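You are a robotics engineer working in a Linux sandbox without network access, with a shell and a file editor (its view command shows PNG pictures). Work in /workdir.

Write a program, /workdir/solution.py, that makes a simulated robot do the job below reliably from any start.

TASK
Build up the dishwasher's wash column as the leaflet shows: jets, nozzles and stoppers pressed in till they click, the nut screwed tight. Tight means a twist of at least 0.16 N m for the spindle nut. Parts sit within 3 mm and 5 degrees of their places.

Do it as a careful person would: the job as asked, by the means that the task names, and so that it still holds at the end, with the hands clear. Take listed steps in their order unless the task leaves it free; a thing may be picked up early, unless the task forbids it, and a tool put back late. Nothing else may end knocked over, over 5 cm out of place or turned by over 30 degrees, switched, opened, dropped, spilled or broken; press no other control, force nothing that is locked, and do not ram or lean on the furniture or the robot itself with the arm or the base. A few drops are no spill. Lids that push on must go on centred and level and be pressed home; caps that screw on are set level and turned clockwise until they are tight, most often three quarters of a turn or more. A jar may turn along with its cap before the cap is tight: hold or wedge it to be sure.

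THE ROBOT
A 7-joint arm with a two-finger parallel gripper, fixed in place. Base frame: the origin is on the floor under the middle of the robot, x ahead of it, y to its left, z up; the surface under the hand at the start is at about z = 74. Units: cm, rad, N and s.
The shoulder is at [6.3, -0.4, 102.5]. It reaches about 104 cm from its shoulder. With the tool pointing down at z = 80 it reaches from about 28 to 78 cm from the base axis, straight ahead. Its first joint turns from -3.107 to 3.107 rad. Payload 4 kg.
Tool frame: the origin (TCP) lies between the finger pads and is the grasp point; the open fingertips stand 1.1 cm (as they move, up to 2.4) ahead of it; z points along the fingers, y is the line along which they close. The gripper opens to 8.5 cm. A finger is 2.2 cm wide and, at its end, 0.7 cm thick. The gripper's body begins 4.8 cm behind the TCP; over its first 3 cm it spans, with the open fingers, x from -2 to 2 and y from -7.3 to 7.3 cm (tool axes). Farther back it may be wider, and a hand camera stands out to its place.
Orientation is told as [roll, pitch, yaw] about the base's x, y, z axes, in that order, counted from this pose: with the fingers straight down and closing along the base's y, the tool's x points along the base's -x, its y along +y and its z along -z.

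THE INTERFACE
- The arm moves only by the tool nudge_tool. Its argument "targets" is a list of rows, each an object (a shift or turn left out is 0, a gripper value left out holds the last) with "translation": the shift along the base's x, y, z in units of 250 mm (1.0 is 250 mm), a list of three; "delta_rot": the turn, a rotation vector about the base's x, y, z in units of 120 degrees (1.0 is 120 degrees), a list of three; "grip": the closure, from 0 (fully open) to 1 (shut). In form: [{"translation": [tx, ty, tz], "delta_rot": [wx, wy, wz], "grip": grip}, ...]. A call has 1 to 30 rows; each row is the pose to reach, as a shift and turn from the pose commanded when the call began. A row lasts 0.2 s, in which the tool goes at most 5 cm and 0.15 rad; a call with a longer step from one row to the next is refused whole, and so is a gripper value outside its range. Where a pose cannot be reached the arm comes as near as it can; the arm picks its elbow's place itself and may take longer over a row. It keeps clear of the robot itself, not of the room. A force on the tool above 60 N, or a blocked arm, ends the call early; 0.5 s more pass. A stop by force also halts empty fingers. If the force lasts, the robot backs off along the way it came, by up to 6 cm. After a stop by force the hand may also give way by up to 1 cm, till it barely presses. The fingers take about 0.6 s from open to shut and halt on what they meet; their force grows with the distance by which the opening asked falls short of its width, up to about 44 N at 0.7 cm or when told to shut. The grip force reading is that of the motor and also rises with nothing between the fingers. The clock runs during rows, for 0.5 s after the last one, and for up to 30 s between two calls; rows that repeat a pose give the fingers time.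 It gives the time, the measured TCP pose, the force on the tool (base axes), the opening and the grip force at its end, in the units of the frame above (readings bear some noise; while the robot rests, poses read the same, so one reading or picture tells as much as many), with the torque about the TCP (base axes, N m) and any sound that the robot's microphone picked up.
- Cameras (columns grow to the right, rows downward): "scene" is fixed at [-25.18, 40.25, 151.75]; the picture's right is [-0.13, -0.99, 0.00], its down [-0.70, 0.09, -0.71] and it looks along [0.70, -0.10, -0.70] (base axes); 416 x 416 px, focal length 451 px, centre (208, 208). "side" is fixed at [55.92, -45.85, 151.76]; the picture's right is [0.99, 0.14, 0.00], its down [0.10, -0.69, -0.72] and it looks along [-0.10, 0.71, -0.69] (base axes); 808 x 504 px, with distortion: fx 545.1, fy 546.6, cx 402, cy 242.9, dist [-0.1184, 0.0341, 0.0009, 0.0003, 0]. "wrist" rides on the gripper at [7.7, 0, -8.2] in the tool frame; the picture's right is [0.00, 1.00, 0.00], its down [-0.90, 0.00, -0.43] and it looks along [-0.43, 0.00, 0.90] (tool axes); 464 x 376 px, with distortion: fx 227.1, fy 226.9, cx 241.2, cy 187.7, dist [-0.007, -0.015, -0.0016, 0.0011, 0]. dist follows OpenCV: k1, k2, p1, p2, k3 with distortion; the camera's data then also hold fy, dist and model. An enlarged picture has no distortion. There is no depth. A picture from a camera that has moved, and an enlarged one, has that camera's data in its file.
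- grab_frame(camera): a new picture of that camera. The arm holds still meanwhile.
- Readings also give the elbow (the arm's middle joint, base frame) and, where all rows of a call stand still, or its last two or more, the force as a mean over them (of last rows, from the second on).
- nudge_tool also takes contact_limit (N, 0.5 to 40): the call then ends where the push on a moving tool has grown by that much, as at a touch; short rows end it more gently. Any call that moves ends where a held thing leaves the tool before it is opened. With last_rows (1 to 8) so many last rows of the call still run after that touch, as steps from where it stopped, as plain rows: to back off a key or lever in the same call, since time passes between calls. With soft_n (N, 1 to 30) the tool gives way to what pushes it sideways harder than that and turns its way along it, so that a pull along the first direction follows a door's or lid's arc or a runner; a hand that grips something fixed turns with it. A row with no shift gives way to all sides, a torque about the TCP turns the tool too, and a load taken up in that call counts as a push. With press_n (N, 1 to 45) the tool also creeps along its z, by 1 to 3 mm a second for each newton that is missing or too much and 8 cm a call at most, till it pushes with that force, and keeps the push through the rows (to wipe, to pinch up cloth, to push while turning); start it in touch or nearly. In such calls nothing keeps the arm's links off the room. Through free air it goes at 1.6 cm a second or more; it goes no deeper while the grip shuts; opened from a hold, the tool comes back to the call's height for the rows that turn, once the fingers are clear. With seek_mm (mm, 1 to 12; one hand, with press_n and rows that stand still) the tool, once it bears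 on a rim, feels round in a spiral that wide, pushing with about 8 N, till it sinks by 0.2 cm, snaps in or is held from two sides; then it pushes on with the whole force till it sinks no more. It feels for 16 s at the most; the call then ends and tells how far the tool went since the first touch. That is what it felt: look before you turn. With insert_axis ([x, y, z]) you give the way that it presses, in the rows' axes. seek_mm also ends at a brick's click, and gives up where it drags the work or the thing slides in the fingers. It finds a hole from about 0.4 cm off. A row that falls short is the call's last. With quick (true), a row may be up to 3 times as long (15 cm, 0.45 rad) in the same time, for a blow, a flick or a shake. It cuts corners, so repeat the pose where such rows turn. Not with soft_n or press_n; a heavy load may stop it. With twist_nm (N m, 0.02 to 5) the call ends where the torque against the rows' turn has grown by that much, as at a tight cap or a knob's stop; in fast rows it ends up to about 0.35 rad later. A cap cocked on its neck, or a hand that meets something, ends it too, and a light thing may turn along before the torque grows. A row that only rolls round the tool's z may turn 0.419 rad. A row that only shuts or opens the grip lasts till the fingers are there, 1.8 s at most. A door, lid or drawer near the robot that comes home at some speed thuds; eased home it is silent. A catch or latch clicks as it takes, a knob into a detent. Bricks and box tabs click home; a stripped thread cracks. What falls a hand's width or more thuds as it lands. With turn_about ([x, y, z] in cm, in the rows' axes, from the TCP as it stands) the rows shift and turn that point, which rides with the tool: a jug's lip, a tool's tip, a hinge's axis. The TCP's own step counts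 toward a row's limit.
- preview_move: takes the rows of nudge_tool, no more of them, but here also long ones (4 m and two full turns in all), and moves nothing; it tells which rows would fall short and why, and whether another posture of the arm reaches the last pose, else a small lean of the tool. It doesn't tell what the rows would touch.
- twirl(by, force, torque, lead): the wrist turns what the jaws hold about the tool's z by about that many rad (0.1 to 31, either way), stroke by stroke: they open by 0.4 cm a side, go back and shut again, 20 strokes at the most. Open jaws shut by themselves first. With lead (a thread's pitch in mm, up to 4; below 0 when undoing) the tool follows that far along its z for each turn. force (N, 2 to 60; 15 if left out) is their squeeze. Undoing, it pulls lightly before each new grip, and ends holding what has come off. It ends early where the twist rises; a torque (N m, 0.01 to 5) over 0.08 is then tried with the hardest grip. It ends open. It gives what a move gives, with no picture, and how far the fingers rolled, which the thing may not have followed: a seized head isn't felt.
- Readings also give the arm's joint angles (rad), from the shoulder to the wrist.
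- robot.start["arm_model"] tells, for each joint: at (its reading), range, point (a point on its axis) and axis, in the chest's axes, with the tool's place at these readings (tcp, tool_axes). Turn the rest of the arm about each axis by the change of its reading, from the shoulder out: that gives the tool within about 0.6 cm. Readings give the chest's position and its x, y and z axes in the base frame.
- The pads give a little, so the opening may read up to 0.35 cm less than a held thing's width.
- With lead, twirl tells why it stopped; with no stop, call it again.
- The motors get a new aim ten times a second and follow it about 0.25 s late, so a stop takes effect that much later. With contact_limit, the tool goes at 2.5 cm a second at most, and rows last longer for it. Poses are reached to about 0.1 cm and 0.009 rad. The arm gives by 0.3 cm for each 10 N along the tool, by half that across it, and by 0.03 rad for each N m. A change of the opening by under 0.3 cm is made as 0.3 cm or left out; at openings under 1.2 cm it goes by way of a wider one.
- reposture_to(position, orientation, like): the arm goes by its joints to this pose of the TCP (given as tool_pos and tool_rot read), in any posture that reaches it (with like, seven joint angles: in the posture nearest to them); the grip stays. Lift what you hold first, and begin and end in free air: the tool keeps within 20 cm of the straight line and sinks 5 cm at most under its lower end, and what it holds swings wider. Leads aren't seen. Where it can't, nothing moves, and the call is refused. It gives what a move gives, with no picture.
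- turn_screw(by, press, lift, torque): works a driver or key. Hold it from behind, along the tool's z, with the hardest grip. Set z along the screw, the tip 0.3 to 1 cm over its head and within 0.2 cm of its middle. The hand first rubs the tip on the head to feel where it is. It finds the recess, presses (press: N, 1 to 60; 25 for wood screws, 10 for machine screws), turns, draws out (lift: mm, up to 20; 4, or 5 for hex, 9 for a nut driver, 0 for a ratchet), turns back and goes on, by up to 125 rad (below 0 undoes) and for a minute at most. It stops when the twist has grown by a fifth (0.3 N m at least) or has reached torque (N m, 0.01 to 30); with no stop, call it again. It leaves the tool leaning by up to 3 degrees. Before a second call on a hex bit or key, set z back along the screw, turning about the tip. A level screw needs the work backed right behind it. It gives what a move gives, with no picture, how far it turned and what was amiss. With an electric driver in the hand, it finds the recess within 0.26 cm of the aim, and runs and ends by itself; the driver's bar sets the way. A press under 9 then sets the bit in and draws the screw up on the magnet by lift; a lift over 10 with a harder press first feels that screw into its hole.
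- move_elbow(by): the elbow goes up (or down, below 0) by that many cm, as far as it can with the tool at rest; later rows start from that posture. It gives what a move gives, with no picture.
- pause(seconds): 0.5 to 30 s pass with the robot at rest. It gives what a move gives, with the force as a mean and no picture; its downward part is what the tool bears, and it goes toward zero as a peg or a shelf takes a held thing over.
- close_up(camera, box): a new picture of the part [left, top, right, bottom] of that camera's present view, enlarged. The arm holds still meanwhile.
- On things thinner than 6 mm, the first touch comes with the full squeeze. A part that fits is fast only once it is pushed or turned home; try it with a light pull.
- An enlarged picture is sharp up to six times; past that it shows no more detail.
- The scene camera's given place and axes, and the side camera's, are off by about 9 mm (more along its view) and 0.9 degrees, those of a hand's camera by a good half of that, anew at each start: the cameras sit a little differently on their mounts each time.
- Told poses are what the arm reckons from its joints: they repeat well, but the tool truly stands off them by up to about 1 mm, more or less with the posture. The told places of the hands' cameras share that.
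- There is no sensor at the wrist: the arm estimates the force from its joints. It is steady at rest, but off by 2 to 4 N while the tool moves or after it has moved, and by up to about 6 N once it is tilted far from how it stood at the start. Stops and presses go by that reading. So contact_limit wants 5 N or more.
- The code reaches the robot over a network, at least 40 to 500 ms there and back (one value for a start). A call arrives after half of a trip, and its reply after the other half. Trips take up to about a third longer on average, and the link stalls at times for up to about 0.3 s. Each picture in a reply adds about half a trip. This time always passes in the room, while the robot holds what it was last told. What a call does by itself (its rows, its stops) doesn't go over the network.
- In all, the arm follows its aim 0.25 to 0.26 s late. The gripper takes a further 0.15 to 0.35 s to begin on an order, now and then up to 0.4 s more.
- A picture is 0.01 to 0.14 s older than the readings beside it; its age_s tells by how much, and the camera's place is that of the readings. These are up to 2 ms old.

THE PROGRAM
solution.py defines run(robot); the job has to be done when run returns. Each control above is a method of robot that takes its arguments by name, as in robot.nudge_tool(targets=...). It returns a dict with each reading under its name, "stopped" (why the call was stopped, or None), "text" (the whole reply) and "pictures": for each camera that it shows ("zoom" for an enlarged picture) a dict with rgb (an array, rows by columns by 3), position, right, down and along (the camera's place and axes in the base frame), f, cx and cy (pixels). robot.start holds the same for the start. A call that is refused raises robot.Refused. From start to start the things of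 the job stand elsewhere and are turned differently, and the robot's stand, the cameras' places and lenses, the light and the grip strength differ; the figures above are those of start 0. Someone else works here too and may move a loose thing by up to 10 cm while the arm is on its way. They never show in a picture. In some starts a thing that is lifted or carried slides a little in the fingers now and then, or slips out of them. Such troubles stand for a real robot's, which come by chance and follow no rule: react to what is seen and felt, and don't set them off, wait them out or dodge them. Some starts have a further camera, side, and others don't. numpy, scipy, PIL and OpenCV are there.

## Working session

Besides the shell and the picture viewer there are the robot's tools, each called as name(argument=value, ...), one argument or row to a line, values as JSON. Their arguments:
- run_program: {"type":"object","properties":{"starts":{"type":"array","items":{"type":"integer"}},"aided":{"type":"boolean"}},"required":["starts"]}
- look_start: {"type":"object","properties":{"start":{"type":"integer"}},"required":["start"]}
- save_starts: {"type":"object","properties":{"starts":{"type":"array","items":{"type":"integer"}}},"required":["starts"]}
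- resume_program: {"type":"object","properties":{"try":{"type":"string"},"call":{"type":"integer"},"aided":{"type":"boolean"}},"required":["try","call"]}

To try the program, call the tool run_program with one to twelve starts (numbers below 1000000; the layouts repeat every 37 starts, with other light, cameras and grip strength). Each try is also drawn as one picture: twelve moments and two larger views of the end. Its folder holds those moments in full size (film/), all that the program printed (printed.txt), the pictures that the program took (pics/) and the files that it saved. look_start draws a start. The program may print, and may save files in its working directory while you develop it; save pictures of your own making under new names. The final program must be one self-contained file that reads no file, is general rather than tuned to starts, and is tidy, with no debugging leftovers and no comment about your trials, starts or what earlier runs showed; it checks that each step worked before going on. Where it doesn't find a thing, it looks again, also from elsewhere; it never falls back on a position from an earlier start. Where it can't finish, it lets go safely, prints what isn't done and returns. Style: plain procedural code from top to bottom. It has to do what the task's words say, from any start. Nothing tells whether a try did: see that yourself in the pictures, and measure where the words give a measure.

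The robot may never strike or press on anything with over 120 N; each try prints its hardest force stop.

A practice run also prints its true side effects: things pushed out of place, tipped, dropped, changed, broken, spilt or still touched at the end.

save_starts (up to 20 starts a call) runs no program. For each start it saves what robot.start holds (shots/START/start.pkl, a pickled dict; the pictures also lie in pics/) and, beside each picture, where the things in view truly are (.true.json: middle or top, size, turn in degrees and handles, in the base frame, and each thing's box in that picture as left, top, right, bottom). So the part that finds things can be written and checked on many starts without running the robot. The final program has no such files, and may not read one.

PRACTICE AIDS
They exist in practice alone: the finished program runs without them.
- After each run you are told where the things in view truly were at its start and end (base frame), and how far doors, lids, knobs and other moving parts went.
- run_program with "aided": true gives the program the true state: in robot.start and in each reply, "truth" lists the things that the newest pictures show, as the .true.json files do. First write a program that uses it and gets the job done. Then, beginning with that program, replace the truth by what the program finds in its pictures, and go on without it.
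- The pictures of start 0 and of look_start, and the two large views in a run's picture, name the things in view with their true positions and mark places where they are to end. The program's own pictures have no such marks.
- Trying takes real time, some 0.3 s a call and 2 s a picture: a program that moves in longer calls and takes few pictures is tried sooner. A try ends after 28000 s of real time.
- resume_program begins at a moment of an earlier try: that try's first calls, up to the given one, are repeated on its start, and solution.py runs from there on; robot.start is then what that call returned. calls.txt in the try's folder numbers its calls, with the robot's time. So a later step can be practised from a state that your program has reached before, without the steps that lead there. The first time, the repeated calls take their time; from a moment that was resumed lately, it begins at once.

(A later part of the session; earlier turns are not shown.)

```bash
cd /workdir/dev; cat a_head.py b_geom.py c_pic.py d_hand.py
```

```text
"""Builds up the dishwasher's wash column in the order of the leaflet.

Lengths are in cm, angles in rad, forces in N. A pose is a position and a rotation matrix. The
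hand's attitude is told by its heading (where the side with the camera points) and its lean about
the closing line (above 0 the camera is on the upper side).
"""
import cv2
import numpy as np
from scipy.optimize import least_squares
from scipy.spatial.transform import Rotation

UP = np.array([0.0, 0.0, 1.0])

# Turned parts as (radius, height) outlines. Height 0 is the face that a part is seated on.
PROFILE = {
    'jet': [(0, -0.8), (0.36, -0.8), (0.45, -0.68), (0.45, 0), (0.8, 0), (0.8, 1.1), (0.48, 1.4), (0.2, 1.4), (0, 1.4)],
    'nozzle': [(0, -0.8), (0.22, -0.8), (0.32, -0.68), (0.32, 0), (0.7, 0), (0.7, 1.1), (0.42, 1.4), (0.1, 1.4), (0, 1.4)],
    'stopper': [(0, -0.8), (0.48, -0.8), (0.6, -0.68), (0.6, 0), (1.0, 0), (1.0, 1.0), (0, 1.25)],
    'bung': [(0, -2.2), (0.88, -2.2), (1.0, -2.08), (1.0, 0), (1.3, 0), (1.3, 1.25), (1.15, 1.4), (0, 1.4)],
    'ring': [(0.65, 0), (1.6, 0), (1.6, 0.8), (0.65, 0.8)],
    'bush': [(0.65, 0), (1.2, 0), (1.2, 1.6), (0.65, 1.6)],
    'nut': [(0.62, 0), (1.6, 0), (1.6, 1.5), (0.62, 1.5)],
    'cup': [(0, 0), (2.15, 0), (2.15, 3.4), (1.95, 3.4), (1.95, 0.2), (0, 0.2)],
}
COLOURED, TWO_SIDED = ('jet', 'nozzle', 'stopper', 'bung'), ('ring', 'bush', 'nut')
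# The parts that are pressed in: their arm, and their holes' distances from its hub.
PLUGS = {'stopper': ('wash arm', [14.4]), 'jet': ('wash arm', [5.2, 10.0]), 'nozzle': ('rinse arm', [6.5, 13.0])}
# How a part is held: its radius there, the stretch of its height that the pads touch, the height that they
# should stay above, and how far over its seat it may be let go.
HOLD = {'jet': (0.8, 0, 1.1, 0.05, 0.4), 'nozzle': (0.7, 0, 1.1, 0.05, 0.4), 'stopper': (1.0, 0, 1.0, 0.05, 0.4),
        'bung': (1.3, 0, 1.25, -0.2, 1.0), 'cup': (2.15, 2.3, 3.4, 1.9, 0.9), 'ring': (1.6, 0, 0.8, -0.2, 3.2), 'bush': (1.2, 0, 1.6, 0, 2.5),
        'nut': (1.6, 0, 1.5, 0.2, 0.0), 'wash arm': (1.5, -1.6, 0, -1.6, 2.5), 'rinse arm': (1.15, -1.2, 0.4, -1.2, 2.5)}
# Spray arms, from the middle of the upper face. rock is how far they tilt freely on the spindle, give how much further
# for each N cm, and holes are (distance from the hub, radius).
ARM = {
    'wash arm': dict(length=32.0, width=3.0, depth=1.6, hub=(1.5, 1.0), rock=0.05, give=0.00006, holes=[(5.2, 0.52), (10.0, 0.52), (14.4, 0.67)]),
    'rinse arm': dict(length=29.0, width=2.2, depth=1.2, hub=(1.15, 0.8), rock=0.067, give=0.00016, holes=[(6.5, 0.38), (13.0, 0.38)]),
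}
# The column, from the middle of its block's upper face.
BLOCK = (20.0, 14.0, 3.0)
CUP_WELLS, CUP_WELL_RADIUS = [(6.2, 1.2), (-6.2, 1.2)], 2.275
BUNG_WELL, BUNG_WELL_RADIUS = (0.0, -4.7), 1.075
WELL_DEPTH, BOSS_HEIGHT, SPINDLE_HEIGHT = 2.2, 2.0, 11.35
THICKNESS = {'ring': 0.8, 'wash arm': 2.6, 'bush': 1.6, 'rinse arm': 2.0}

# The trays, from the middle of the floor: the rack's middle and length, its holes, and the side of the arm's two rests.
TRAY = {
    'wash tray': dict(rack=(0.0, 27.8), holes=[(-12.5, 0.5), (-7.5, 0.5), (-2.5, 0.5), (2.5, 0.5), (7.5, 0.65), (12.5, 0.65)], rests=7.0),
    'rinse tray': dict(rack=(-5.0, 17.8), holes=[(-12.5, 0.36), (-7.5, 0.36), (-2.5, 0.36), (2.5, 0.36)], rests=-7.0),
}
TRAY_SIZE, TRAY_FLOOR, RIM = (34.0, 22.0), 0.4, 0.4
# How many there are of each part, in the order in which they are looked for.
COUNT = {'wash arm': 1, 'rinse arm': 1, 'jet': 4, 'stopper': 2, 'bung': 1, 'ring': 2, 'bush': 1, 'nozzle': 4, 'cup': 2, 'nut': 1}

LEAFLET = ['bung', 'cup', 'cup', 'ring', 'wash arm'] + ['stopper'] * 2 + ['jet'] * 4 + ['bush', 'rinse arm'] + ['nozzle'] * 4 + ['ring', 'nut']
NUT_TWIST, NUT_PITCH = 0.35, 1.75

state = {}


class Setback(Exception):
    """A move went wrong, and the step has to be taken up anew."""


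class Unfinished(Exception):
    """The job cannot be carried on."""


# ---------------------------------------------------------------- geometry

def wrap(angle):
    return (angle + np.pi) % (2 * np.pi) - np.pi


def unit(vector):
    return vector / np.linalg.norm(vector, axis=-1, keepdims=True)


def flat(angle):
    return np.array([np.cos(angle), np.sin(angle), 0.0])


def bearing(vector):
    return np.arctan2(vector[1], vector[0])


def apart(first, second):
    """The distance between points as seen from above."""
    return np.linalg.norm(np.subtract(first, second)[..., :2], axis=-1)


def turned(vector):
    return Rotation.from_rotvec(vector).as_matrix()


def turn_between(first, second):
    return Rotation.from_matrix(second @ first.T).as_rotvec()


def frame_along(axis):
    """A rotation whose z is the given axis."""
    side = unit(np.cross([1, 0, 0] if abs(axis[2]) > 0.7 else UP, axis))
    return np.stack([side, np.cross(axis, side), axis], 1)


def circle(x, y, z, radius, count=32):
    """Edge samples, each a point and its tangent."""
    a = (np.arange(count) + 0.5) * 2 * np.pi / count
    return np.stack([x + radius * np.cos(a), y + radius * np.sin(a), z + 0 * a, -np.sin(a), np.cos(a), 0 * a], 1)


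def segment(start, end, spacing):
    start, run = np.array(start, float), np.subtract(end, start)
    count = max(2, int(np.linalg.norm(run) / spacing))
    return np.hstack([start + np.outer((np.arange(count) + 0.5) / count, run), np.tile(unit(run), (count, 1))])


def rectangle(length, width, z, spacing=0.5, x=0.0, y=0.0):
    corners = [(x + a * length / 2, y + b * width / 2, z) for a, b in ((-1, -1), (1, -1), (1, 1), (-1, 1))]
    return np.vstack([segment(corners[i - 1], corners[i], spacing) for i in range(4)])


def placed(edges, pos, rot):
    return np.hstack([edges[:, :3] @ rot.T + pos, edges[:, 3:] @ rot.T])


def inside_part(kind, points):
    """Which points, in a turned part's own frame, lie in its material."""
    if ('section', kind) not in state:
        section = np.zeros((400, 150), np.uint8)
        cv2.fillPoly(section, [np.int32(np.round(np.array(PROFILE[kind]) * 50 + [0, 150]))], 1)
        state['section', kind] = cv2.erode(section, np.ones((3, 3), np.uint8)) > 0
    r = np.clip(np.hypot(points[..., 0], points[..., 1]) * 50 + 0.5, 0, 149).astype(int)
    return state['section', kind][np.clip(points[..., 2] * 50 + 150.5, 0, 399).astype(int), r]


def outline(kind, eye):
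    """The edges of a thing that show from the point eye, both in the thing's own frame."""
    if kind == 'column':
        return np.vstack([rectangle(*BLOCK[:2], 0), circle(*BUNG_WELL, 0, BUNG_WELL_RADIUS, 24),
                          circle(0, 0, BOSS_HEIGHT, 1.7, 24), circle(0, 0, SPINDLE_HEIGHT, 0.5, 16)]
                         + [circle(x, y, 0, CUP_WELL_RADIUS, 40) for x, y in CUP_WELLS])
    if kind in TRAY:
        tray = TRAY[kind]
        return np.vstack([rectangle(tray['rack'][1], 2.4, 1.0, x=tray['rack'][0])] + [circle(x, 0, 1.0, r, 12) for x, r in tray['holes']]
                         + [rectangle(0.8, 4.4, 0.8, x=x, y=tray['rests']) for x in (-11, 11)])
    if kind in ARM:
        arm = ARM[kind]
        radius, height = arm['hub']
        rim = rectangle(arm['length'], arm['width'], 0, 0.3)
        return np.vstack([rim[np.abs(rim[:, 0]) > radius + 0.5], circle(0, 0, height, radius), circle(0, 0, height, 0.67, 20)]
                         + [circle(side * x, 0, 0, r, 20) for x, r in arm['holes'] for side in (-1, 1)])
    profile = PROFILE[kind]
    steep = eye[2] > 1.2 * np.hypot(eye[0], eye[1])
    edges = [circle(0, 0, z, r, int(16 + 20 * r)) for (r, z), (_, below) in zip(profile, np.roll(profile, 1, 0))
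             if r > 0 and (not 0 < z - below < 0.2 or z < 0 and steep)]
    for (r0, z0), (r1, z1) in zip(profile, profile[1:]):
        if z1 - z0 > 0.25:
            cosine = (r0 + (r1 - r0) * (eye[2] - z0) / (z1 - z0)) / max(np.hypot(eye[0], eye[1]), 1e-6)
            for side in (-1, 1) if abs(cosine) < 1 else ():
                way = flat(bearing(eye) + side * np.arccos(cosine))
                edges.append(segment(r0 * way + z0 * UP, r1 * way + z1 * UP, 0.1))
    edges = np.vstack(edges)
    sight = edges[:, None, :3] + np.geomspace(0.08, 5, 30)[:, None] * unit(eye - edges[:, :3])[:, None]
    return edges[~inside_part(kind, sight).any(1)]


# ---------------------------------------------------------------- pictures

def told_pose(picture):
    left, _, right = np.linalg.svd(np.stack([picture['right'], picture['down'], picture['along']], 1))
    return np.array(picture['position'], float), left @ right


def corrected(view, error):
    """The view with its camera's told place put right by the error of its mount."""
    pos, rot = view['told']
    return dict(view, pos=pos + rot @ error[:3], rot=rot @ turned(error[3:]))


def project(view, points):
    local = (np.asarray(points, float) - view['pos']) @ view['rot']
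    depth = np.maximum(local[..., 2], 1e-3)
    return np.stack([view['cx'] - 0.5 + view['f'] * local[..., 0] / depth,
                     view['cy'] - 0.5 + view['f'] * local[..., 1] / depth], -1)


def sight_lines(view, pixels):
    x, y = np.moveaxis((np.asarray(pixels, float) + 0.5 - [view['cx'], view['cy']]) / view['f'], -1, 0)
    return unit(np.stack([x, y, np.ones_like(x)], -1) @ view['rot'].T)


def on_level(view, pixels, z):
    rays = sight_lines(view, pixels)
    return view['pos'] + rays * ((z - view['pos'][2]) / rays[..., 2])[..., None]


def in_picture(view, pixels, margin=0):
    height, width = view['rgb'].shape[:2]
    return np.all((pixels >= margin) & (pixels <= [width - 1 - margin, height - 1 - margin]), -1)


def sample(image, pixels):
    pixels = np.clip(pixels, -9, 9999).astype(np.float32)
    return cv2.remap(image, pixels[..., 0], pixels[..., 1], cv2.INTER_LINEAR)


def pixels_and_normals(view, edges):
    pixels = project(view, edges[:, :3])
    along = unit(project(view, edges[:, :3] + 0.01 * edges[:, 3:]) - pixels + 1e-9)
    return pixels, along[:, ::-1] * [1, -1]


def snap(view, edges, reach, shift=0):
    """For each edge sample: the picture's nearest clear edge, its normal and a weight."""
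    pixels, normals = pixels_and_normals(view, edges)
    pixels = pixels + shift
    steps = np.arange(-int(reach) - 3, int(reach) + 4)
    strip = sum(sample(view['smooth'], pixels[:, None] + steps[:, None] * normals[:, None] + aside * (normals[:, ::-1] * [-1, 1])[:, None])
                for aside in (-1.5, 0, 1.5)) / 3
    slope = np.linalg.norm(strip[:, 2:] - strip[:, :-2], axis=-1) / 2
    middle, steps = slope[:, 1:-1], steps[2:-2]
    merit = np.sqrt(middle) * (middle >= slope[:, :-2]) * (middle > slope[:, 2:]) * np.exp(-0.5 * (steps / reach) ** 2)
    best, rows = merit.argmax(1), np.arange(len(edges))
    before, peak, after = (slope[rows, best + k] for k in range(3))
    offset = steps[best] + np.clip(0.5 * (before - after) / np.minimum(before - 2 * peak + after, -1e-6), -0.5, 0.5)
    weight = np.clip((peak - 1.0) / 3, 0, 1) * (merit.max(1) > 0) * in_picture(view, pixels, reach + 4)
    return pixels + offset[:, None] * normals, normals, weight


def best_shift(view, edges, reach, stride=2):
    """The shift in the picture that lays the edge samples best on its edges, and how well (0 to 1)."""
    if ('grain', stride) not in view:
        soft = cv2.GaussianBlur(view['smooth'], (0, 0), 0.5 * stride)
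        dx, dy = (cv2.Sobel(soft, cv2.CV_32F, *order)[::stride, ::stride] / 8 for order in ((1, 0), (0, 1)))
        scale = (dx * dx + dy * dy).sum(-1) + 4
        view['grain', stride] = np.dstack([(dx * dx - dy * dy).sum(-1) / scale, 2 * (dx * dy).sum(-1) / scale])
    pixels, normals = pixels_and_normals(view, edges)
    count = int(reach / stride)
    cells = np.round(pixels / stride).astype(int)
    grain = cv2.copyMakeBorder(view['grain', stride], *[2 * count] * 4, cv2.BORDER_CONSTANT)
    total = np.zeros((2 * count + 1, 2 * count + 1), np.float32)
    for (x, y), (nx, ny) in zip(cells + count, normals):
        patch = grain[y:y + 2 * count + 1, x:x + 2 * count + 1]
        if min(x, y) >= 0 and patch.shape[:2] == total.shape:
            total += patch[..., 0] * np.float32(nx * nx - ny * ny) + patch[..., 1] * np.float32(2 * nx * ny)
    y, x = np.unravel_index(total.argmax(), total.shape)
    return stride * np.array([x - count, y - count]), total.max() / len(edges)


def behind_fingers(view, points):
    """Which points the fingers hide in a picture of the hand's camera."""
    pos, rot = view['hand']
    eye, local = (view['pos'] - pos) @ rot, (points - pos) @ rot
    hidden = np.zeros(len(points), bool)
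    for low, high in hand_boxes(view['width'], 0.3)[:FINGER_BOXES]:
        near, far = np.sort([(low - 0.04 - eye) / (local - eye + 1e-9), (high + 0.04 - eye) / (local - eye + 1e-9)], 0)
        hidden |= near.max(1) < np.minimum(far.min(1), 1)
    return hidden


def seen_edges(view, kind, pos, rot, hidden=None):
    """The edge samples of a thing that show in the view, in the thing's own frame."""
    edges = outline(kind, (view['pos'] - pos) @ rot)
    points = edges[:, :3] @ rot.T + pos
    keep = ~behind_fingers(view, points) & in_picture(view, project(view, points), 6)
    return edges[keep if hidden is None else keep & ~hidden(view, edges[:, :3])]


def fit(views, kind, pos, rot, play, reaches=(5, 3, 2, 2), axes=np.eye(3), shifts=None, hidden=None, slack=1e-4):
    """Lays a thing's outline on the edges in the views.

    play tells how far it may be from the given pose, in shifts along and turns about the axes, and
    slack how far each camera may be off. Returns the pose and the share of the outline that the pictures bear out.
    """
    stiffness = 1 / np.r_[play, [slack] * 2 * len(views)] ** 2
    change, start_pos, start_rot, share = np.zeros(len(stiffness)), pos, rot, 0.0

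    def aside(number):
        return views[number]['rot'][:, :2] @ change[6 + 2 * number:8 + 2 * number]

    for index, reach in enumerate(reaches):
        marks = []
        for number, view in enumerate(views):
            edges = seen_edges(view, kind, pos, rot, hidden)
            if len(edges) > 4:
                shift = shifts[number] if shifts and index == 0 else 0
                marks.append((number, edges[:, :3], *snap(view, placed(edges, pos + aside(number), rot), reach, shift)))
        if not marks:
            return pos, rot, 0.0
        for tolerance in (20 * reach if shifts and index == 0 else reach, reach / 2, reach / 3):
            rows, errors = [], []
            for number, points, found, normals, _ in marks:
                view, lever = views[number], points @ rot.T
                pixels = project(view, pos + aside(number) + lever)
                slope = np.stack([((project(view, pos + aside(number) + lever + 0.01 * way) - pixels) * normals).sum(1) * 100 for way in axes.T], 1)
                rows.append(np.hstack([slope, np.cross(lever @ axes, slope), np.kron(np.eye(len(views))[number], slope @ axes.T @ view['rot'][:, :2])]))
                errors.append(((found - pixels) * normals).sum(1))
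            rows, errors, clear = np.vstack(rows), np.concatenate(errors), np.concatenate([m[4] for m in marks])
            weights = 0.3 * clear / (1 + (errors / tolerance) ** 2) ** 2
            change += np.linalg.solve(rows.T @ (weights[:, None] * rows) + np.diag(stiffness), rows.T @ (weights * errors) - stiffness * change)
            pos, rot = start_pos + axes @ change[:3], turned(axes @ change[3:6]) @ start_rot
        share = np.mean(clear * (np.abs(errors) < 1.2))
    return pos, rot, share


# ---------------------------------------------------------------- the hand

SHOULDER = np.array([6.0, 0.0, 102.5])
UPPER_ARM, FOREARM, WRIST_TO_TOOL = 42.1, 31.4, 31.0
CAMERA = np.array([7.69, 0.0, -8.2])
FULL_WIDTH, PAD_HALF_WIDTH = 8.5, 1.1
FINGER_BOXES = 7


def tip_reach(width):
    """How far the fingertips stand ahead of the tool point at this opening."""
    return np.interp(width, [0, 1.7, 3.0, 4.3, 6.0, 7.3, 8.5], [2.4, 2.39, 2.32, 2.19, 1.88, 1.55, 1.1])


def hand_boxes(width, link_gap=-1.6):
    """The hand as boxes in the tool frame: pads, fingers, links and palm, then wrist, camera and plug."""
    tip, half = tip_reach(width), width / 2
    boxes = []
    for x, inner, outer, back, front in ((1.1, half, half + 0.75, tip - 3.75, tip), (0.8, half + 0.7, half + 1.45, tip - 3.75, tip - 0.9),
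                                         (1.95, max(half + link_gap, 0.1), 6.3 + half / 4, -7.8, tip - 3.6)):
        boxes += [([-x, inner, back], [x, outer, front]), ([-x, -outer, back], [x, -inner, front])]
    boxes += [([-2.0, -4.0, -8.0], [2.0, 4.0, -4.8]), ([-4.0, -4.0, -12.0], [4.0, 4.0, -7.8]), ([-4.7, -4.7, -36.0], [4.7, 4.7, -12.0]),
              ([4.0, -1.4, -11.2], [10.1, 1.4, -7.5]), ([4.0, -4.6, -16.0], [7.6, 4.6, -11.2]), ([-6.4, -1.6, -13.0], [-4.0, 1.6, -8.4])]
    return np.array(boxes)


def attitude(heading, lean=0.0):
    return turned((heading + np.pi) * UP) @ turned([0, lean, 0]) @ np.diag([-1.0, 1.0, -1.0])


def heading_of(rot):
    return bearing(rot[:, 1]) + np.pi / 2


def lean_of(rot):
    return np.arctan2(rot[:, 2] @ flat(heading_of(rot)), -rot[2, 2])


def azimuth(pos):
    return bearing(pos - SHOULDER)


def polar(radius, angle, z):
    return np.r_[SHOULDER[:2], z] + radius * flat(angle)


def posture(pos, rot):
    """The joint angles for a tool pose with the elbow up, or None beyond the arm's reach."""
    wrist = pos - WRIST_TO_TOOL * rot[:, 2] - SHOULDER
    span = np.linalg.norm(wrist)
    if not UPPER_ARM - FOREARM < span < UPPER_ARM + FOREARM:
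        return None
    elbow = np.arccos((span ** 2 - UPPER_ARM ** 2 - FOREARM ** 2) / (2 * UPPER_ARM * FOREARM))
    shoulder = np.arccos(wrist[2] / span) - np.arctan2(FOREARM * np.sin(elbow), UPPER_ARM + FOREARM * np.cos(elbow))
    turn = bearing(wrist)
    forearm = np.sin(shoulder + elbow) * flat(turn) + np.cos(shoulder + elbow) * UP
    level, hinge = flat(turn + np.pi / 2), unit(np.cross(forearm, rot[:, 2]) + 1e-9)
    return np.array([turn, shoulder, 0.0, elbow, np.arctan2(np.cross(hinge, level) @ forearm, hinge @ level),
                     np.arccos(forearm @ rot[:, 2]), np.arctan2(hinge @ rot[:, 0], -hinge @ rot[:, 1])])


def strain(pos, rot):
    """How near a pose takes the arm to its limits: 0 is easy, and from 1 on it is out of reach.

    The wrist must stay bent wherever the arm puts its elbow, or else it may flip over.
    """
    joints = posture(pos, rot)
    if joints is None:
        return 9.0
    elbow, twist, bend, roll = np.abs(joints[3:])
    least = (np.arccos(unit(pos - WRIST_TO_TOOL * rot[:, 2] - SHOULDER) @ rot[:, 2])
             - np.arctan2(UPPER_ARM * np.sin(elbow), FOREARM + UPPER_ARM * np.cos(elbow)))
    return max(0, (0.8 - elbow) / 0.45, (elbow - 2.1) / 0.35, (twist - 1.6) / 0.6, (0.7 - least) / 0.4, (bend - 1.6) / 0.35, (roll - 2.2) / 0.65)


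def act(name, **arguments):
    try:
        reply = getattr(state['robot'], name)(**arguments)
    except state['robot'].Refused as refusal:
        raise Setback(f'{name} was refused: {refusal}') from refusal
    take_readings(reply)
    return reply


def take_readings(reply):
    """Notes a reply. The tool's place is read with a small offset from where the hand's camera is told to be."""
    if 'tool_pos' in reply:
        state['pos'], state['width'] = reply['tool_pos'] + np.median(state['offsets'], 0), reply['width']
        state['rot'] = Rotation.from_euler('xyz', reply['tool_rot']).as_matrix() @ np.diag([-1.0, 1.0, -1.0])
        state['aim'], state['reply'] = (state['pos'], state['rot']), reply
    state['heard'] += str(reply.get('heard', ''))


def steps_between(start, end, step, twist):
    """Poses on the straight way from one pose to another, at most step cm and twist rad apart."""
    way, turn = end[0] - start[0], turn_between(start[1], end[1])
    count = int(max(np.linalg.norm(way) / step, np.linalg.norm(turn) / twist)) + 1
    return [(start[0] + share * way, turned(share * turn) @ start[1]) for share in np.arange(1, count + 1) / count]


def follow(path, width=None, **options):
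    """Takes the tool through the poses of the path. Returns the last reply."""
    while path:
        pos, rot = state['aim']
        path, rows = steps_between(state['aim'], path[0], 4.9, 0.147) + path[1:], []
        for to_pos, to_rot in path[:30]:
            turn = turn_between(rot, to_rot)
            if np.linalg.norm(turn) > 2.8:
                break
            rows.append({'translation': ((to_pos - pos) / 25).tolist(), 'delta_rot': (turn / np.radians(120)).tolist()})
            if width is not None:
                rows[-1]['grip'] = float(np.clip(1 - width / FULL_WIDTH, 0, 1))
        reply = act('nudge_tool', targets=rows, **options)
        (pos, rot), path = path[len(rows) - 1], path[len(rows):]
        miss, twist = np.linalg.norm(pos - state['pos']), np.linalg.norm(turn_between(rot, state['rot']))
        if reply['stopped'] or miss > 0.6 or twist > 0.2:
            break
        if miss < 0.13 and twist < 0.013:
            state['aim'] = (pos, rot)
    return reply


def move(pos, rot=None, width=None, step=4.0, **options):
    """Goes straight to a pose, in rows of up to step cm."""
    return follow(steps_between(state['aim'], (pos, state['aim'][1] if rot is None else rot), step, 0.125), width, **options)


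def shift(offset, step=4.0, **options):
    return move(state['aim'][0] + offset, None, step=step, **options)


def settle(pos, rot):
    """Goes to a pose and trims what the arm misses of it."""
    move(pos, rot)
    for _ in range(3):
        miss = pos - state['pos']
        if np.abs(miss).max() < 0.055 and np.linalg.norm(turn_between(rot, state['rot'])) < 0.011:
            break
        if np.abs(miss).max() < 0.1 and np.linalg.norm(turn_between(rot, state['aim'][1])) < 0.1:
            follow([(state['aim'][0] + np.clip(miss, -0.04, 0.04), rot)] * 3)
        else:
            move(pos, rot)
    return np.linalg.norm(pos - state['pos']) < 0.2


def set_width(width):
    return follow([state['aim']], width)


def picture_of(point, span):
    """An enlarged picture from the hand's camera, about span cm wide at the point."""
    lens = state['lens']
    view = corrected(dict(lens, told=(state['pos'] + state['rot'] @ CAMERA, state['rot'] @ lens['rot'])), state['camera error'])
    size = np.array(lens['size'], float)
    half = size / 2 * np.clip(span * lens['f'] / ((point - view['pos']) @ view['rot'][:, 2]) / size[0], 1 / 6, 0.95)
    middle = np.clip(project(view, point), half, size - half)
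    picture = act('close_up', camera='wrist', box=np.r_[middle - half, middle + half].tolist())['pictures']['zoom']
    pos, rot = told_pose(picture)
    state['rot'] = rot @ lens['rot'].T
    state['pos'] = pos - state['rot'] @ CAMERA
    state['offsets'].append(state['pos'] - state['reply']['tool_pos'])
    return corrected(dict(picture, told=(pos, rot), hand=(state['pos'], state['rot']), width=state['width'],
                          smooth=cv2.GaussianBlur(picture['rgb'].astype(np.float32), (0, 0), 1.0)), state['camera error'])


def note_lens(picture):
    """Notes how the camera is turned on the hand, and what it sees."""
    state['lens'] = dict(rot=state['rot'].T @ told_pose(picture)[1], f=picture['f'], cx=picture['cx'], cy=picture['cy'], size=picture['rgb'].shape[1::-1])
```

```bash
cd /workdir/dev; cat e_cal.py f_look.py g_room.py h_find.py
```

```text
# ---------------------------------------------------------------- calibration

def pad_edges(view, side):
    """The outline of one open pad's flank, which the hand's camera sees."""
    edges = np.vstack([segment((1.1, side * 4.4, 0.66), (1.1, side * 4.85, 0.66), 0.02)]
                      + [segment((1.1, side * y, 0.5), (1.1, side * y, -1.3), 0.1) for y in (4.435, 4.935)])
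    return placed(edges, *view['hand'])


def solve_camera(pad_views, column_views, pos, yaw):
    """The hand camera's mounting error and the column's pose, from pictures of the pads and of the column.

    Returns them in one vector, and the share of the edges that they fit.
    """
    guess = np.r_[state['camera error'], pos, yaw]

    def outlines(x):
        column = placed(outline('column', None), x[6:9], turned(x[9] * UP))
        return ([(view, pad_edges(view, side), 2.0) for view, side in pad_views]
                + [(view, column, 1.0) for view in column_views])

    def misses(x, marks):
        return np.concatenate([((project(corrected(view, x[:6]), edges[:, :3]) - found) * normals).sum(1) * weight * trust
                               for (view, edges, trust), (found, normals, weight) in zip(outlines(x), marks)]
                              + [x[:3], x[3:6] * 60] + [[(x[8] - pos[2]) * 10]] * 100)

    for index, reach in enumerate((4, 4, 3, 2, 2)):
        marks = []
        for view, edges, trust in outlines(guess):
            view = corrected(view, guess[:6])
            marks.append(snap(view, edges, reach, best_shift(view, edges, view['f'] / (8 if trust > 1 else 15))[0] if index == 0 else 0))
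        result = least_squares(misses, guess, args=(marks,), loss='soft_l1' if index == 0 else 'cauchy', x_scale='jac')
        guess = result.x
    return guess, np.mean(np.abs(result.fun[result.fun != 0]) < 1.2)


# ---------------------------------------------------------------- telling how a part lies

def colour_mask(rgb, kind):
    """How much each pixel has of a part's colour, from 0 to 1."""
    r, g, b = np.moveaxis(rgb.astype(np.float32), -1, 0)
    share = {'jet': lambda: (b - np.maximum(r, 0.75 * g + 0.25 * r)) / (b + 20) - 0.22,
             'stopper': lambda: (r - g - 1.5 * np.abs(g - b)) / (r + 20) - 0.27,
             'bung': lambda: (g - np.maximum(r, 1.15 * b)) / (g + 20) - 0.14,
             'nozzle': lambda: (np.minimum(r, 1.15 * g) - b - np.maximum(r - 1.5 * g, 0)) / (r + 20) - 0.36}['nozzle' if kind == 'bush' else kind]()
    return np.clip(share * 8 + 0.5, 0, 1)


def middle_of(kind):
    return (PROFILE[kind][0][1] + max(z for _, z in PROFILE[kind])) / 2


def centre_of(thing):
    return thing['pos'] + (middle_of(thing['kind']) * thing['rot'][:, 2] if thing['kind'] in PROFILE else 0)


def silhouette_shift(view, kind, pos, rot, reach, stride=4):
    """The shift in the picture that lays a coloured part's silhouette best on its colour, and how well (0 to 1)."""
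    if ('colour', kind) not in view:
        mask = cv2.resize(colour_mask(view['smooth'], kind), None, fx=1 / stride, fy=1 / stride, interpolation=cv2.INTER_AREA)
        view['colour', kind] = cv2.copyMakeBorder(mask, *[200] * 4, cv2.BORDER_CONSTANT)
    rims = [(project(view, circle(0, 0, z, r, 16)[:, :3] @ rot.T + pos) + 0.5) / stride - 0.5 for r, z in PROFILE[kind]]
    low, high = np.floor(np.min(rims, (0, 1))).astype(int) - 6, np.ceil(np.max(rims, (0, 1))).astype(int) + 7
    shape = np.zeros((high - low)[::-1], np.uint8)
    for pair in zip(rims, rims[1:]):
        cv2.fillConvexPoly(shape, cv2.convexHull(np.int32((np.vstack(pair) - low) * 16)), 1, shift=4)
    border, count = cv2.dilate(shape, np.ones((11, 11), np.uint8)) - shape, min(int(reach / stride), 80)
    patch = view['colour', kind][max(low[1] + 200 - count, 0):high[1] + 200 + count, max(low[0] + 200 - count, 0):high[0] + 200 + count]
    if patch.shape != (shape.shape[0] + 2 * count, shape.shape[1] + 2 * count):
        return np.zeros(2), 0.0
    inner, outer = (cv2.matchTemplate(patch, part.astype(np.float32), cv2.TM_CCORR) for part in (shape, border))
    overlap = inner / (shape.sum() + np.maximum(outer, 0))
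    y, x = np.unravel_index(overlap.argmax(), overlap.shape)
    return stride * np.array([x - count, y - count]), overlap.max()


def match(view, kind, pos, rot, reach):
    """The shift in the picture, of up to reach cm, at which a thing is best seen, and how well."""
    reach = reach * view['f'] / np.linalg.norm(pos - view['pos'])
    if kind in COLOURED:
        return silhouette_shift(view, kind, pos, rot, reach)
    edges = seen_edges(view, kind, pos, rot)
    return best_shift(view, placed(edges, pos, rot), reach) if len(edges) > 8 else (np.zeros(2), 0.0)


def identify(views, kind, centre, reach):
    """Tries the ways that a turned part may rest near the centre. Returns the thing and its outline's share.

    The closed end of a cup or a stopper shows only edges that the other end has too, so it needs the better share.
    """
    ways = [UP] + ([] if kind in TWO_SIDED else [-UP]) + [flat(a) for a in np.arange(0, np.pi * (1 if kind in TWO_SIDED else 2), np.pi / 12)]
    slanted = [unit(flat(a) + side * UP) for a in np.arange(0, 2 * np.pi, np.pi / 9) for side in (-2.5, -1, -0.4, 0.4, 1, 2.5)]
    fits = []
    for axes in (ways, slanted):
        trials = []
        for axis in axes:
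            pos, rot = centre - middle_of(kind) * axis, frame_along(axis)
            shifts, scores = zip(*[match(view, kind, pos, rot, reach) for view in views])
            trials.append((np.mean(scores), shifts, pos, rot))
        third = sorted(trial[0] for trial in trials)[-3]
        fits += [fit(views, kind, pos, rot, [reach] * 3 + [0.2] * 3, (7, 5, 3, 2, 2), shifts=shifts, slack=0.03)
                 for score, shifts, pos, rot in trials if score >= third or abs(rot[2, 2]) > 0.99]
        pos, rot, share = max(fits, key=lambda trial: trial[2] + {'cup': 0.1, 'stopper': -0.115}.get(kind, 0) * trial[1][2, 2])
        if share > 0.75:
            break
    return dict(kind=kind, pos=pos, rot=rot), share


# ---------------------------------------------------------------- the room and the way through it

def window(centre, half, cell):
    """A square grid on the table."""
    return dict(corner=np.array(centre[:2], float) - half, cell=cell, size=(int(2 * half / cell),) * 2)


def cells_of(grid, points):
    return (np.asarray(points)[..., :2] - grid['corner']) / grid['cell']


def value_at(grid, values, points):
    x, y = np.moveaxis(np.clip(cells_of(grid, points) + 0.5, 0, grid['size'][0] - 1).astype(int), -1, 0)
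    return values[y, x]


def disc(grid, radius):
    return cv2.getStructuringElement(cv2.MORPH_ELLIPSE, (2 * round(radius / grid['cell']) + 1,) * 2)


def lattice(xs, ys, zs):
    return np.stack(np.meshgrid(xs, ys, zs), -1).reshape(-1, 3)


def slab(x, y, length, width, low, high):
    return lattice([x - length / 2, x + length / 2], [y - width / 2, y + width / 2], [low, high])


def frustum(first, second):
    return np.vstack([circle(0, 0, z, r, 24)[:, :3] for r, z in (first, second)])


def solids(kind):
    """A thing as convex solids, each given by its corners in the thing's own frame."""
    if kind == 'column':
        return [slab(0, 0, *BLOCK[:2], -BLOCK[2], 0), frustum((1.7, 0), (1.7, BOSS_HEIGHT))]
    if kind == 'spindle':
        return [frustum((0.6, 0), (0.6, SPINDLE_HEIGHT))]
    if kind in TRAY:
        tray, (length, width) = TRAY[kind], TRAY_SIZE
        return ([slab(0, 0, length, width, 0, 0), slab(tray['rack'][0], 0, tray['rack'][1], 2.4, 0, 1.0)]
                + [piece for side in (-1, 1) for piece in (slab(side * (length - RIM) / 2, 0, RIM, width, 0, 0.6),
                                                           slab(0, side * (width - RIM) / 2, length, RIM, 0, 0.6),
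                                                           slab(side * 11, tray['rests'], 0.8, 4.4, 0, 0.8))])
    if kind in ARM:
        arm = ARM[kind]
        return ([slab(share * arm['length'], 0, arm['length'] / 16, arm['width'], -arm['depth'], 0) for share in np.arange(-7.5, 8) / 16]
                + [frustum((arm['hub'][0], 0), arm['hub'])])
    return [frustum(*pair) for pair in zip(PROFILE[kind], PROFILE[kind][1:])]


def solids_of(thing):
    if ('solids', thing['kind']) not in state:
        state['solids', thing['kind']] = solids(thing['kind'])
    return [corners @ thing['rot'].T + thing['pos'] for corners in state['solids', thing['kind']]]


def height_map(grid, things):
    """The height of the table, of these things and of what else stands on it, over a grid."""
    heights = np.full(grid['size'], state['table'], np.float32)
    for corners in sorted((corners for thing in things for corners in solids_of(thing)), key=lambda corners: corners[:, 2].max()):
        cv2.fillConvexPoly(heights, cv2.convexHull(np.int32(cells_of(grid, corners) * 16)), corners[:, 2].max(), shift=4)
    room = state['room']
    onto = np.c_[np.eye(2) * grid['cell'] / room['cell'], cells_of(room, grid['corner'])]
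    return np.maximum(heights, cv2.warpAffine(state['clutter'], onto, grid['size'], flags=cv2.INTER_NEAREST | cv2.WARP_INVERSE_MAP))


def others(*left_out):
    return [thing for thing in state['things'] if not any(thing is other for other in left_out)]


def room_map(things, margin):
    return cv2.dilate(height_map(state['room'], things), disc(state['room'], margin))


def headroom(grid, heights, points):
    """How far a set of points may sink before it touches the height map."""
    return (points[..., 2] - value_at(grid, heights, points)).min(-1)


def underside(width, lean):
    """Points on the faces of the hand that look down at this lean: those of the fingers, and those of the rest."""
    key = ('underside', round(width, 1), lean > 0)
    if key not in state:
        faces = []
        for index, box in enumerate(hand_boxes(key[1])):
            x, y, z = (np.linspace(low, high, int((high - low) / (0.25 if index < 4 else 1.0)) + 2) for low, high in box.T)
            faces.append(np.vstack([lattice(x, y, z[-1]), lattice(x[0 if lean > 0 else -1], y, z)]))
        state[key] = np.vstack(faces[:4]), np.vstack(faces[4:])
    return state[key]


def swings(start, end):
    """Ways round the robot's base from one pose to another, with the hand leaning early, evenly, late or not in between."""
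    first, last = (np.array([apart(pos, SHOULDER), azimuth(pos), pos[2], wrap(heading_of(rot) - azimuth(pos)), lean_of(rot)])
                   for pos, rot in (start, end))
    roll = state['reply']['joint angles'][6]
    first[3] = roll + wrap(first[3] - roll)
    turned_first, turned_last = np.r_[first[:4], last[4]], np.r_[last[:4], first[4]]
    upright = [np.r_[min(key[0], 62), key[1:4], 0] for key in (first, last)]
    for keys in ([first, last], [first, turned_last, last], [first, turned_first, last], [first, *upright, last]):
        path = [start]
        for a, b in zip(keys, keys[1:]):
            run = b - a
            count = int(max(np.linalg.norm(run[:3] * [1, max(a[0], b[0]), 1]) / 3, np.hypot(run[1] + run[3], run[4]) / 0.13)) + 1
            for key in a + np.outer(np.arange(1, count + 1) / count, run):
                path.append((polar(*key[:3]), attitude(key[1] + key[3], key[4])))
        yield path


def arched(path, heights, width):
    """The path, raised so that the hand and what it holds pass over the height map."""
    load = np.vstack(solids_of(state['held'])) if state['held'] else np.zeros((0, 3))
    z = np.array([pos[2] + max(0, 1.5 - headroom(state['room'], heights, np.vstack([*underside(width, lean_of(rot)), load]) @ rot.T + pos))
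                  for pos, rot in path])
    for _ in range(len(z) ** 2):
        z[1:-1] = np.maximum(z[1:-1], (z[:-2] + z[2:]) / 2)
    return [(np.r_[pos[:2], height], rot) for (pos, rot), height in zip(path, z)]


def way_to(pos, rot, width):
    """The easiest path to a pose over all that stands in the way, and its strain."""
    heights = np.maximum(room_map(state['things'], 2.0), state['table'] + 4)
    best = (None, np.inf)
    for path in swings(state['aim'], (pos, rot)):
        path = arched(path, heights, width)
        worst = max(strain(*pose) for pose in path)
        if worst < best[1]:
            best = (path, worst)
        if worst < max(0.8, strain(pos, rot), strain(*state['aim'])) + 0.1:
            break
    return best


def expect(reply):
    if reply['stopped']:
        raise Setback(reply['stopped'])


def travel(pos, rot, width=None):
    """Goes to a pose: straight up as far as is needed, over all that stands in the way, and straight down."""
    path, _ = way_to(pos, rot, max(state['width'], width or 0))
    if path[0][0][2] > state['aim'][0][2] + 0.3:
        expect(move(path[0][0]))
    steps = []
    for (a, _), (b, to_rot) in zip(path, path[1:]):
        count = int(np.linalg.norm(b - a) / 4.5) + 1
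        steps += [(a + (b - a) * (index + 1) / count, to_rot) for index in range(count)]
    expect(follow(steps, width))
    if np.linalg.norm(path[-1][0] - state['pos']) > 1.0 or np.linalg.norm(turn_between(rot, state['rot'])) > 0.1:
        state['fell short'] = True
        raise Setback('the arm fell short')
    if abs(state['reply']['joint angles'][2]) > 0.45:
        act('move_elbow', by=10)
    if np.linalg.norm(pos - state['pos']) > 0.2:
        expect(move(pos, rot))


# ---------------------------------------------------------------- finding things from above

def free_of_fingers(view):
    """A mask of the part of a picture that the hand leaves free."""
    mask = np.zeros(view['rgb'].shape[:2], np.uint8)
    mask[2:-2, 2:-2] = 1
    pos, rot = view['hand']
    for box in hand_boxes(view['width'])[:FINGER_BOXES] + [[-0.3], [0.3]]:
        corners = np.stack(np.meshgrid(*box.T), -1).reshape(-1, 3)
        cv2.fillConvexPoly(mask, cv2.convexHull(np.int32(np.clip(project(view, corners @ rot.T + pos), -9999, 9999))), 0)
    return mask


def laid_flat(view, image, grid, level):
    """An image of the view laid on the grid at this height."""
    lens = np.array([[view['f'], 0, view['cx'] - 0.5], [0, view['f'], view['cy'] - 0.5], [0, 0, 1]])
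    plane = np.c_[np.eye(3, 2) * grid['cell'], np.r_[grid['corner'], level] - view['pos']]
    return cv2.warpPerspective(image, lens @ view['rot'].T @ plane, grid['size'], flags=cv2.INTER_LINEAR | cv2.WARP_INVERSE_MAP)


def fused(views, grid, level, picture, finish=lambda image: image):
    """The mean over the views of what picture makes of each, laid on the grid."""
    total, count = 0.0, 0.0
    for view in views:
        seen = cv2.erode(laid_flat(view, free_of_fingers(view), grid, level), np.ones((5, 5), np.uint8)).astype(np.float32)
        if seen.any():
            total = total + np.atleast_3d(finish(laid_flat(view, picture(view), grid, level))) * seen[..., None]
            count = count + seen
    return np.zeros(grid['size'] + (2,), np.float32) + total / np.atleast_3d(count + 0.2).astype(np.float32)


def edge_directions(image):
    """Where an image has edges, as the cosine and sine of twice their direction."""
    dx, dy = (cv2.Sobel(image, cv2.CV_32F, *order) / 8 for order in ((1, 0), (0, 1)))
    xx, yy, xy = (cv2.transform(product, np.ones((1, 3))) for product in (dx * dx, dy * dy, dx * dy))
    return np.dstack([(xx - yy) / (xx + yy + 25), 2 * xy / (xx + yy + 25)])


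def peaks(score, grid, level, least, spacing):
    """The places of a map's highest values, best first, each with its cell."""
    size = 2 * int(spacing / grid['cell']) + 1
    rows, columns = np.nonzero((score >= cv2.dilate(score, np.ones((size, size), np.uint8))) & (score > least))
    return [(np.r_[grid['corner'] + grid['cell'] * np.array([x, y]), level], (y, x))
            for _, y, x in sorted(zip(-score[rows, columns], rows, columns))]


def spot(views, grid, edges, level, yaws=(0.0,), least=0.25, spacing=1.5):
    """Where a flat outline shows at this height. Returns (score, place, yaw) for each find, best first."""
    def soft(view):
        return cv2.GaussianBlur(view['smooth'], (0, 0), 0.4 * grid['cell'] * view['f'] / (view['pos'][2] - level))

    directions = cv2.split(fused(views, grid, level, soft, edge_directions))
    best, best_yaw = np.full(grid['size'], -1, np.float32), np.zeros(grid['size'])
    half = int(np.hypot(*edges[:, :2].T).max() / grid['cell']) + 2
    for yaw in yaws:
        x, y, _, along_x, along_y, _ = placed(edges, 0, turned(yaw * UP)).T
        kernels = np.zeros((2, 2 * half + 1, 2 * half + 1), np.float32)
        for kernel, values in zip(kernels, (along_y ** 2 - along_x ** 2, -2 * along_x * along_y)):
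            np.add.at(kernel, tuple(np.round(np.array([y, x]) / grid['cell']).astype(int) + half), values / len(edges))
        score = sum(cv2.filter2D(part, -1, kernel, borderType=cv2.BORDER_CONSTANT) for part, kernel in zip(directions, kernels))
        best_yaw[score > best] = yaw
        best = np.maximum(best, score)
    return [(best[cell], place, best_yaw[cell]) for place, cell in peaks(best, grid, level, least, spacing)]


def stereo_points(views):
    """The points in space on which the first view agrees with the others."""
    def local_mean(image):
        return cv2.blur(image, (7, 7))

    first, greys = views[0], [cv2.GaussianBlur(view['rgb'].astype(np.float32).mean(-1), (0, 0), 0.8) for view in views]
    lenses = [np.array([[view['f'], 0, view['cx'] - 0.5], [0, view['f'], view['cy'] - 0.5], [0, 0, 1]]) for view in views]
    mean = local_mean(greys[0])
    spread = local_mean(greys[0] ** 2) - mean ** 2
    nearness = np.linspace(1 / 110, 1 / 14, 80)
    likeness = np.zeros((len(nearness), *mean.shape), np.float32)
    for layer, near in zip(likeness, nearness):
        for view, grey, lens in zip(views[1:], greys[1:], lenses[1:]):
            plane = view['rot'].T @ (first['rot'] + near * np.outer(first['pos'] - view['pos'], UP))
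            other = cv2.warpPerspective(grey, lens @ plane @ np.linalg.inv(lenses[0]), mean.shape[::-1], flags=cv2.INTER_LINEAR | cv2.WARP_INVERSE_MAP)
            other_mean = local_mean(other)
            layer += (local_mean(other * greys[0]) - mean * other_mean) / np.sqrt((spread + 1) * (local_mean(other ** 2) - other_mean ** 2 + 1)) / 2
    best = likeness.argmax(0)
    rows, columns = np.nonzero((likeness.max(0) > 0.85) & (best > 0) & (best < len(nearness) - 1) & (free_of_fingers(first) > 0))
    curves, best = likeness[:, rows, columns], best[rows, columns]
    before, peak, after = (curves[best + k, np.arange(len(best))] for k in (-1, 0, 1))
    sure = peak - np.where(np.abs(np.arange(len(nearness))[:, None] - best) > 3, curves, -1).max(0) > 0.12
    depth = 1 / np.interp(best + 0.5 * (before - after) / (before - 2 * peak + after - 1e-6), np.arange(len(nearness)), nearness)
    rays = sight_lines(first, np.stack([columns, rows], 1))
    return (first['pos'] + rays * (depth / (rays @ first['rot'][:, 2]))[:, None])[sure]
```

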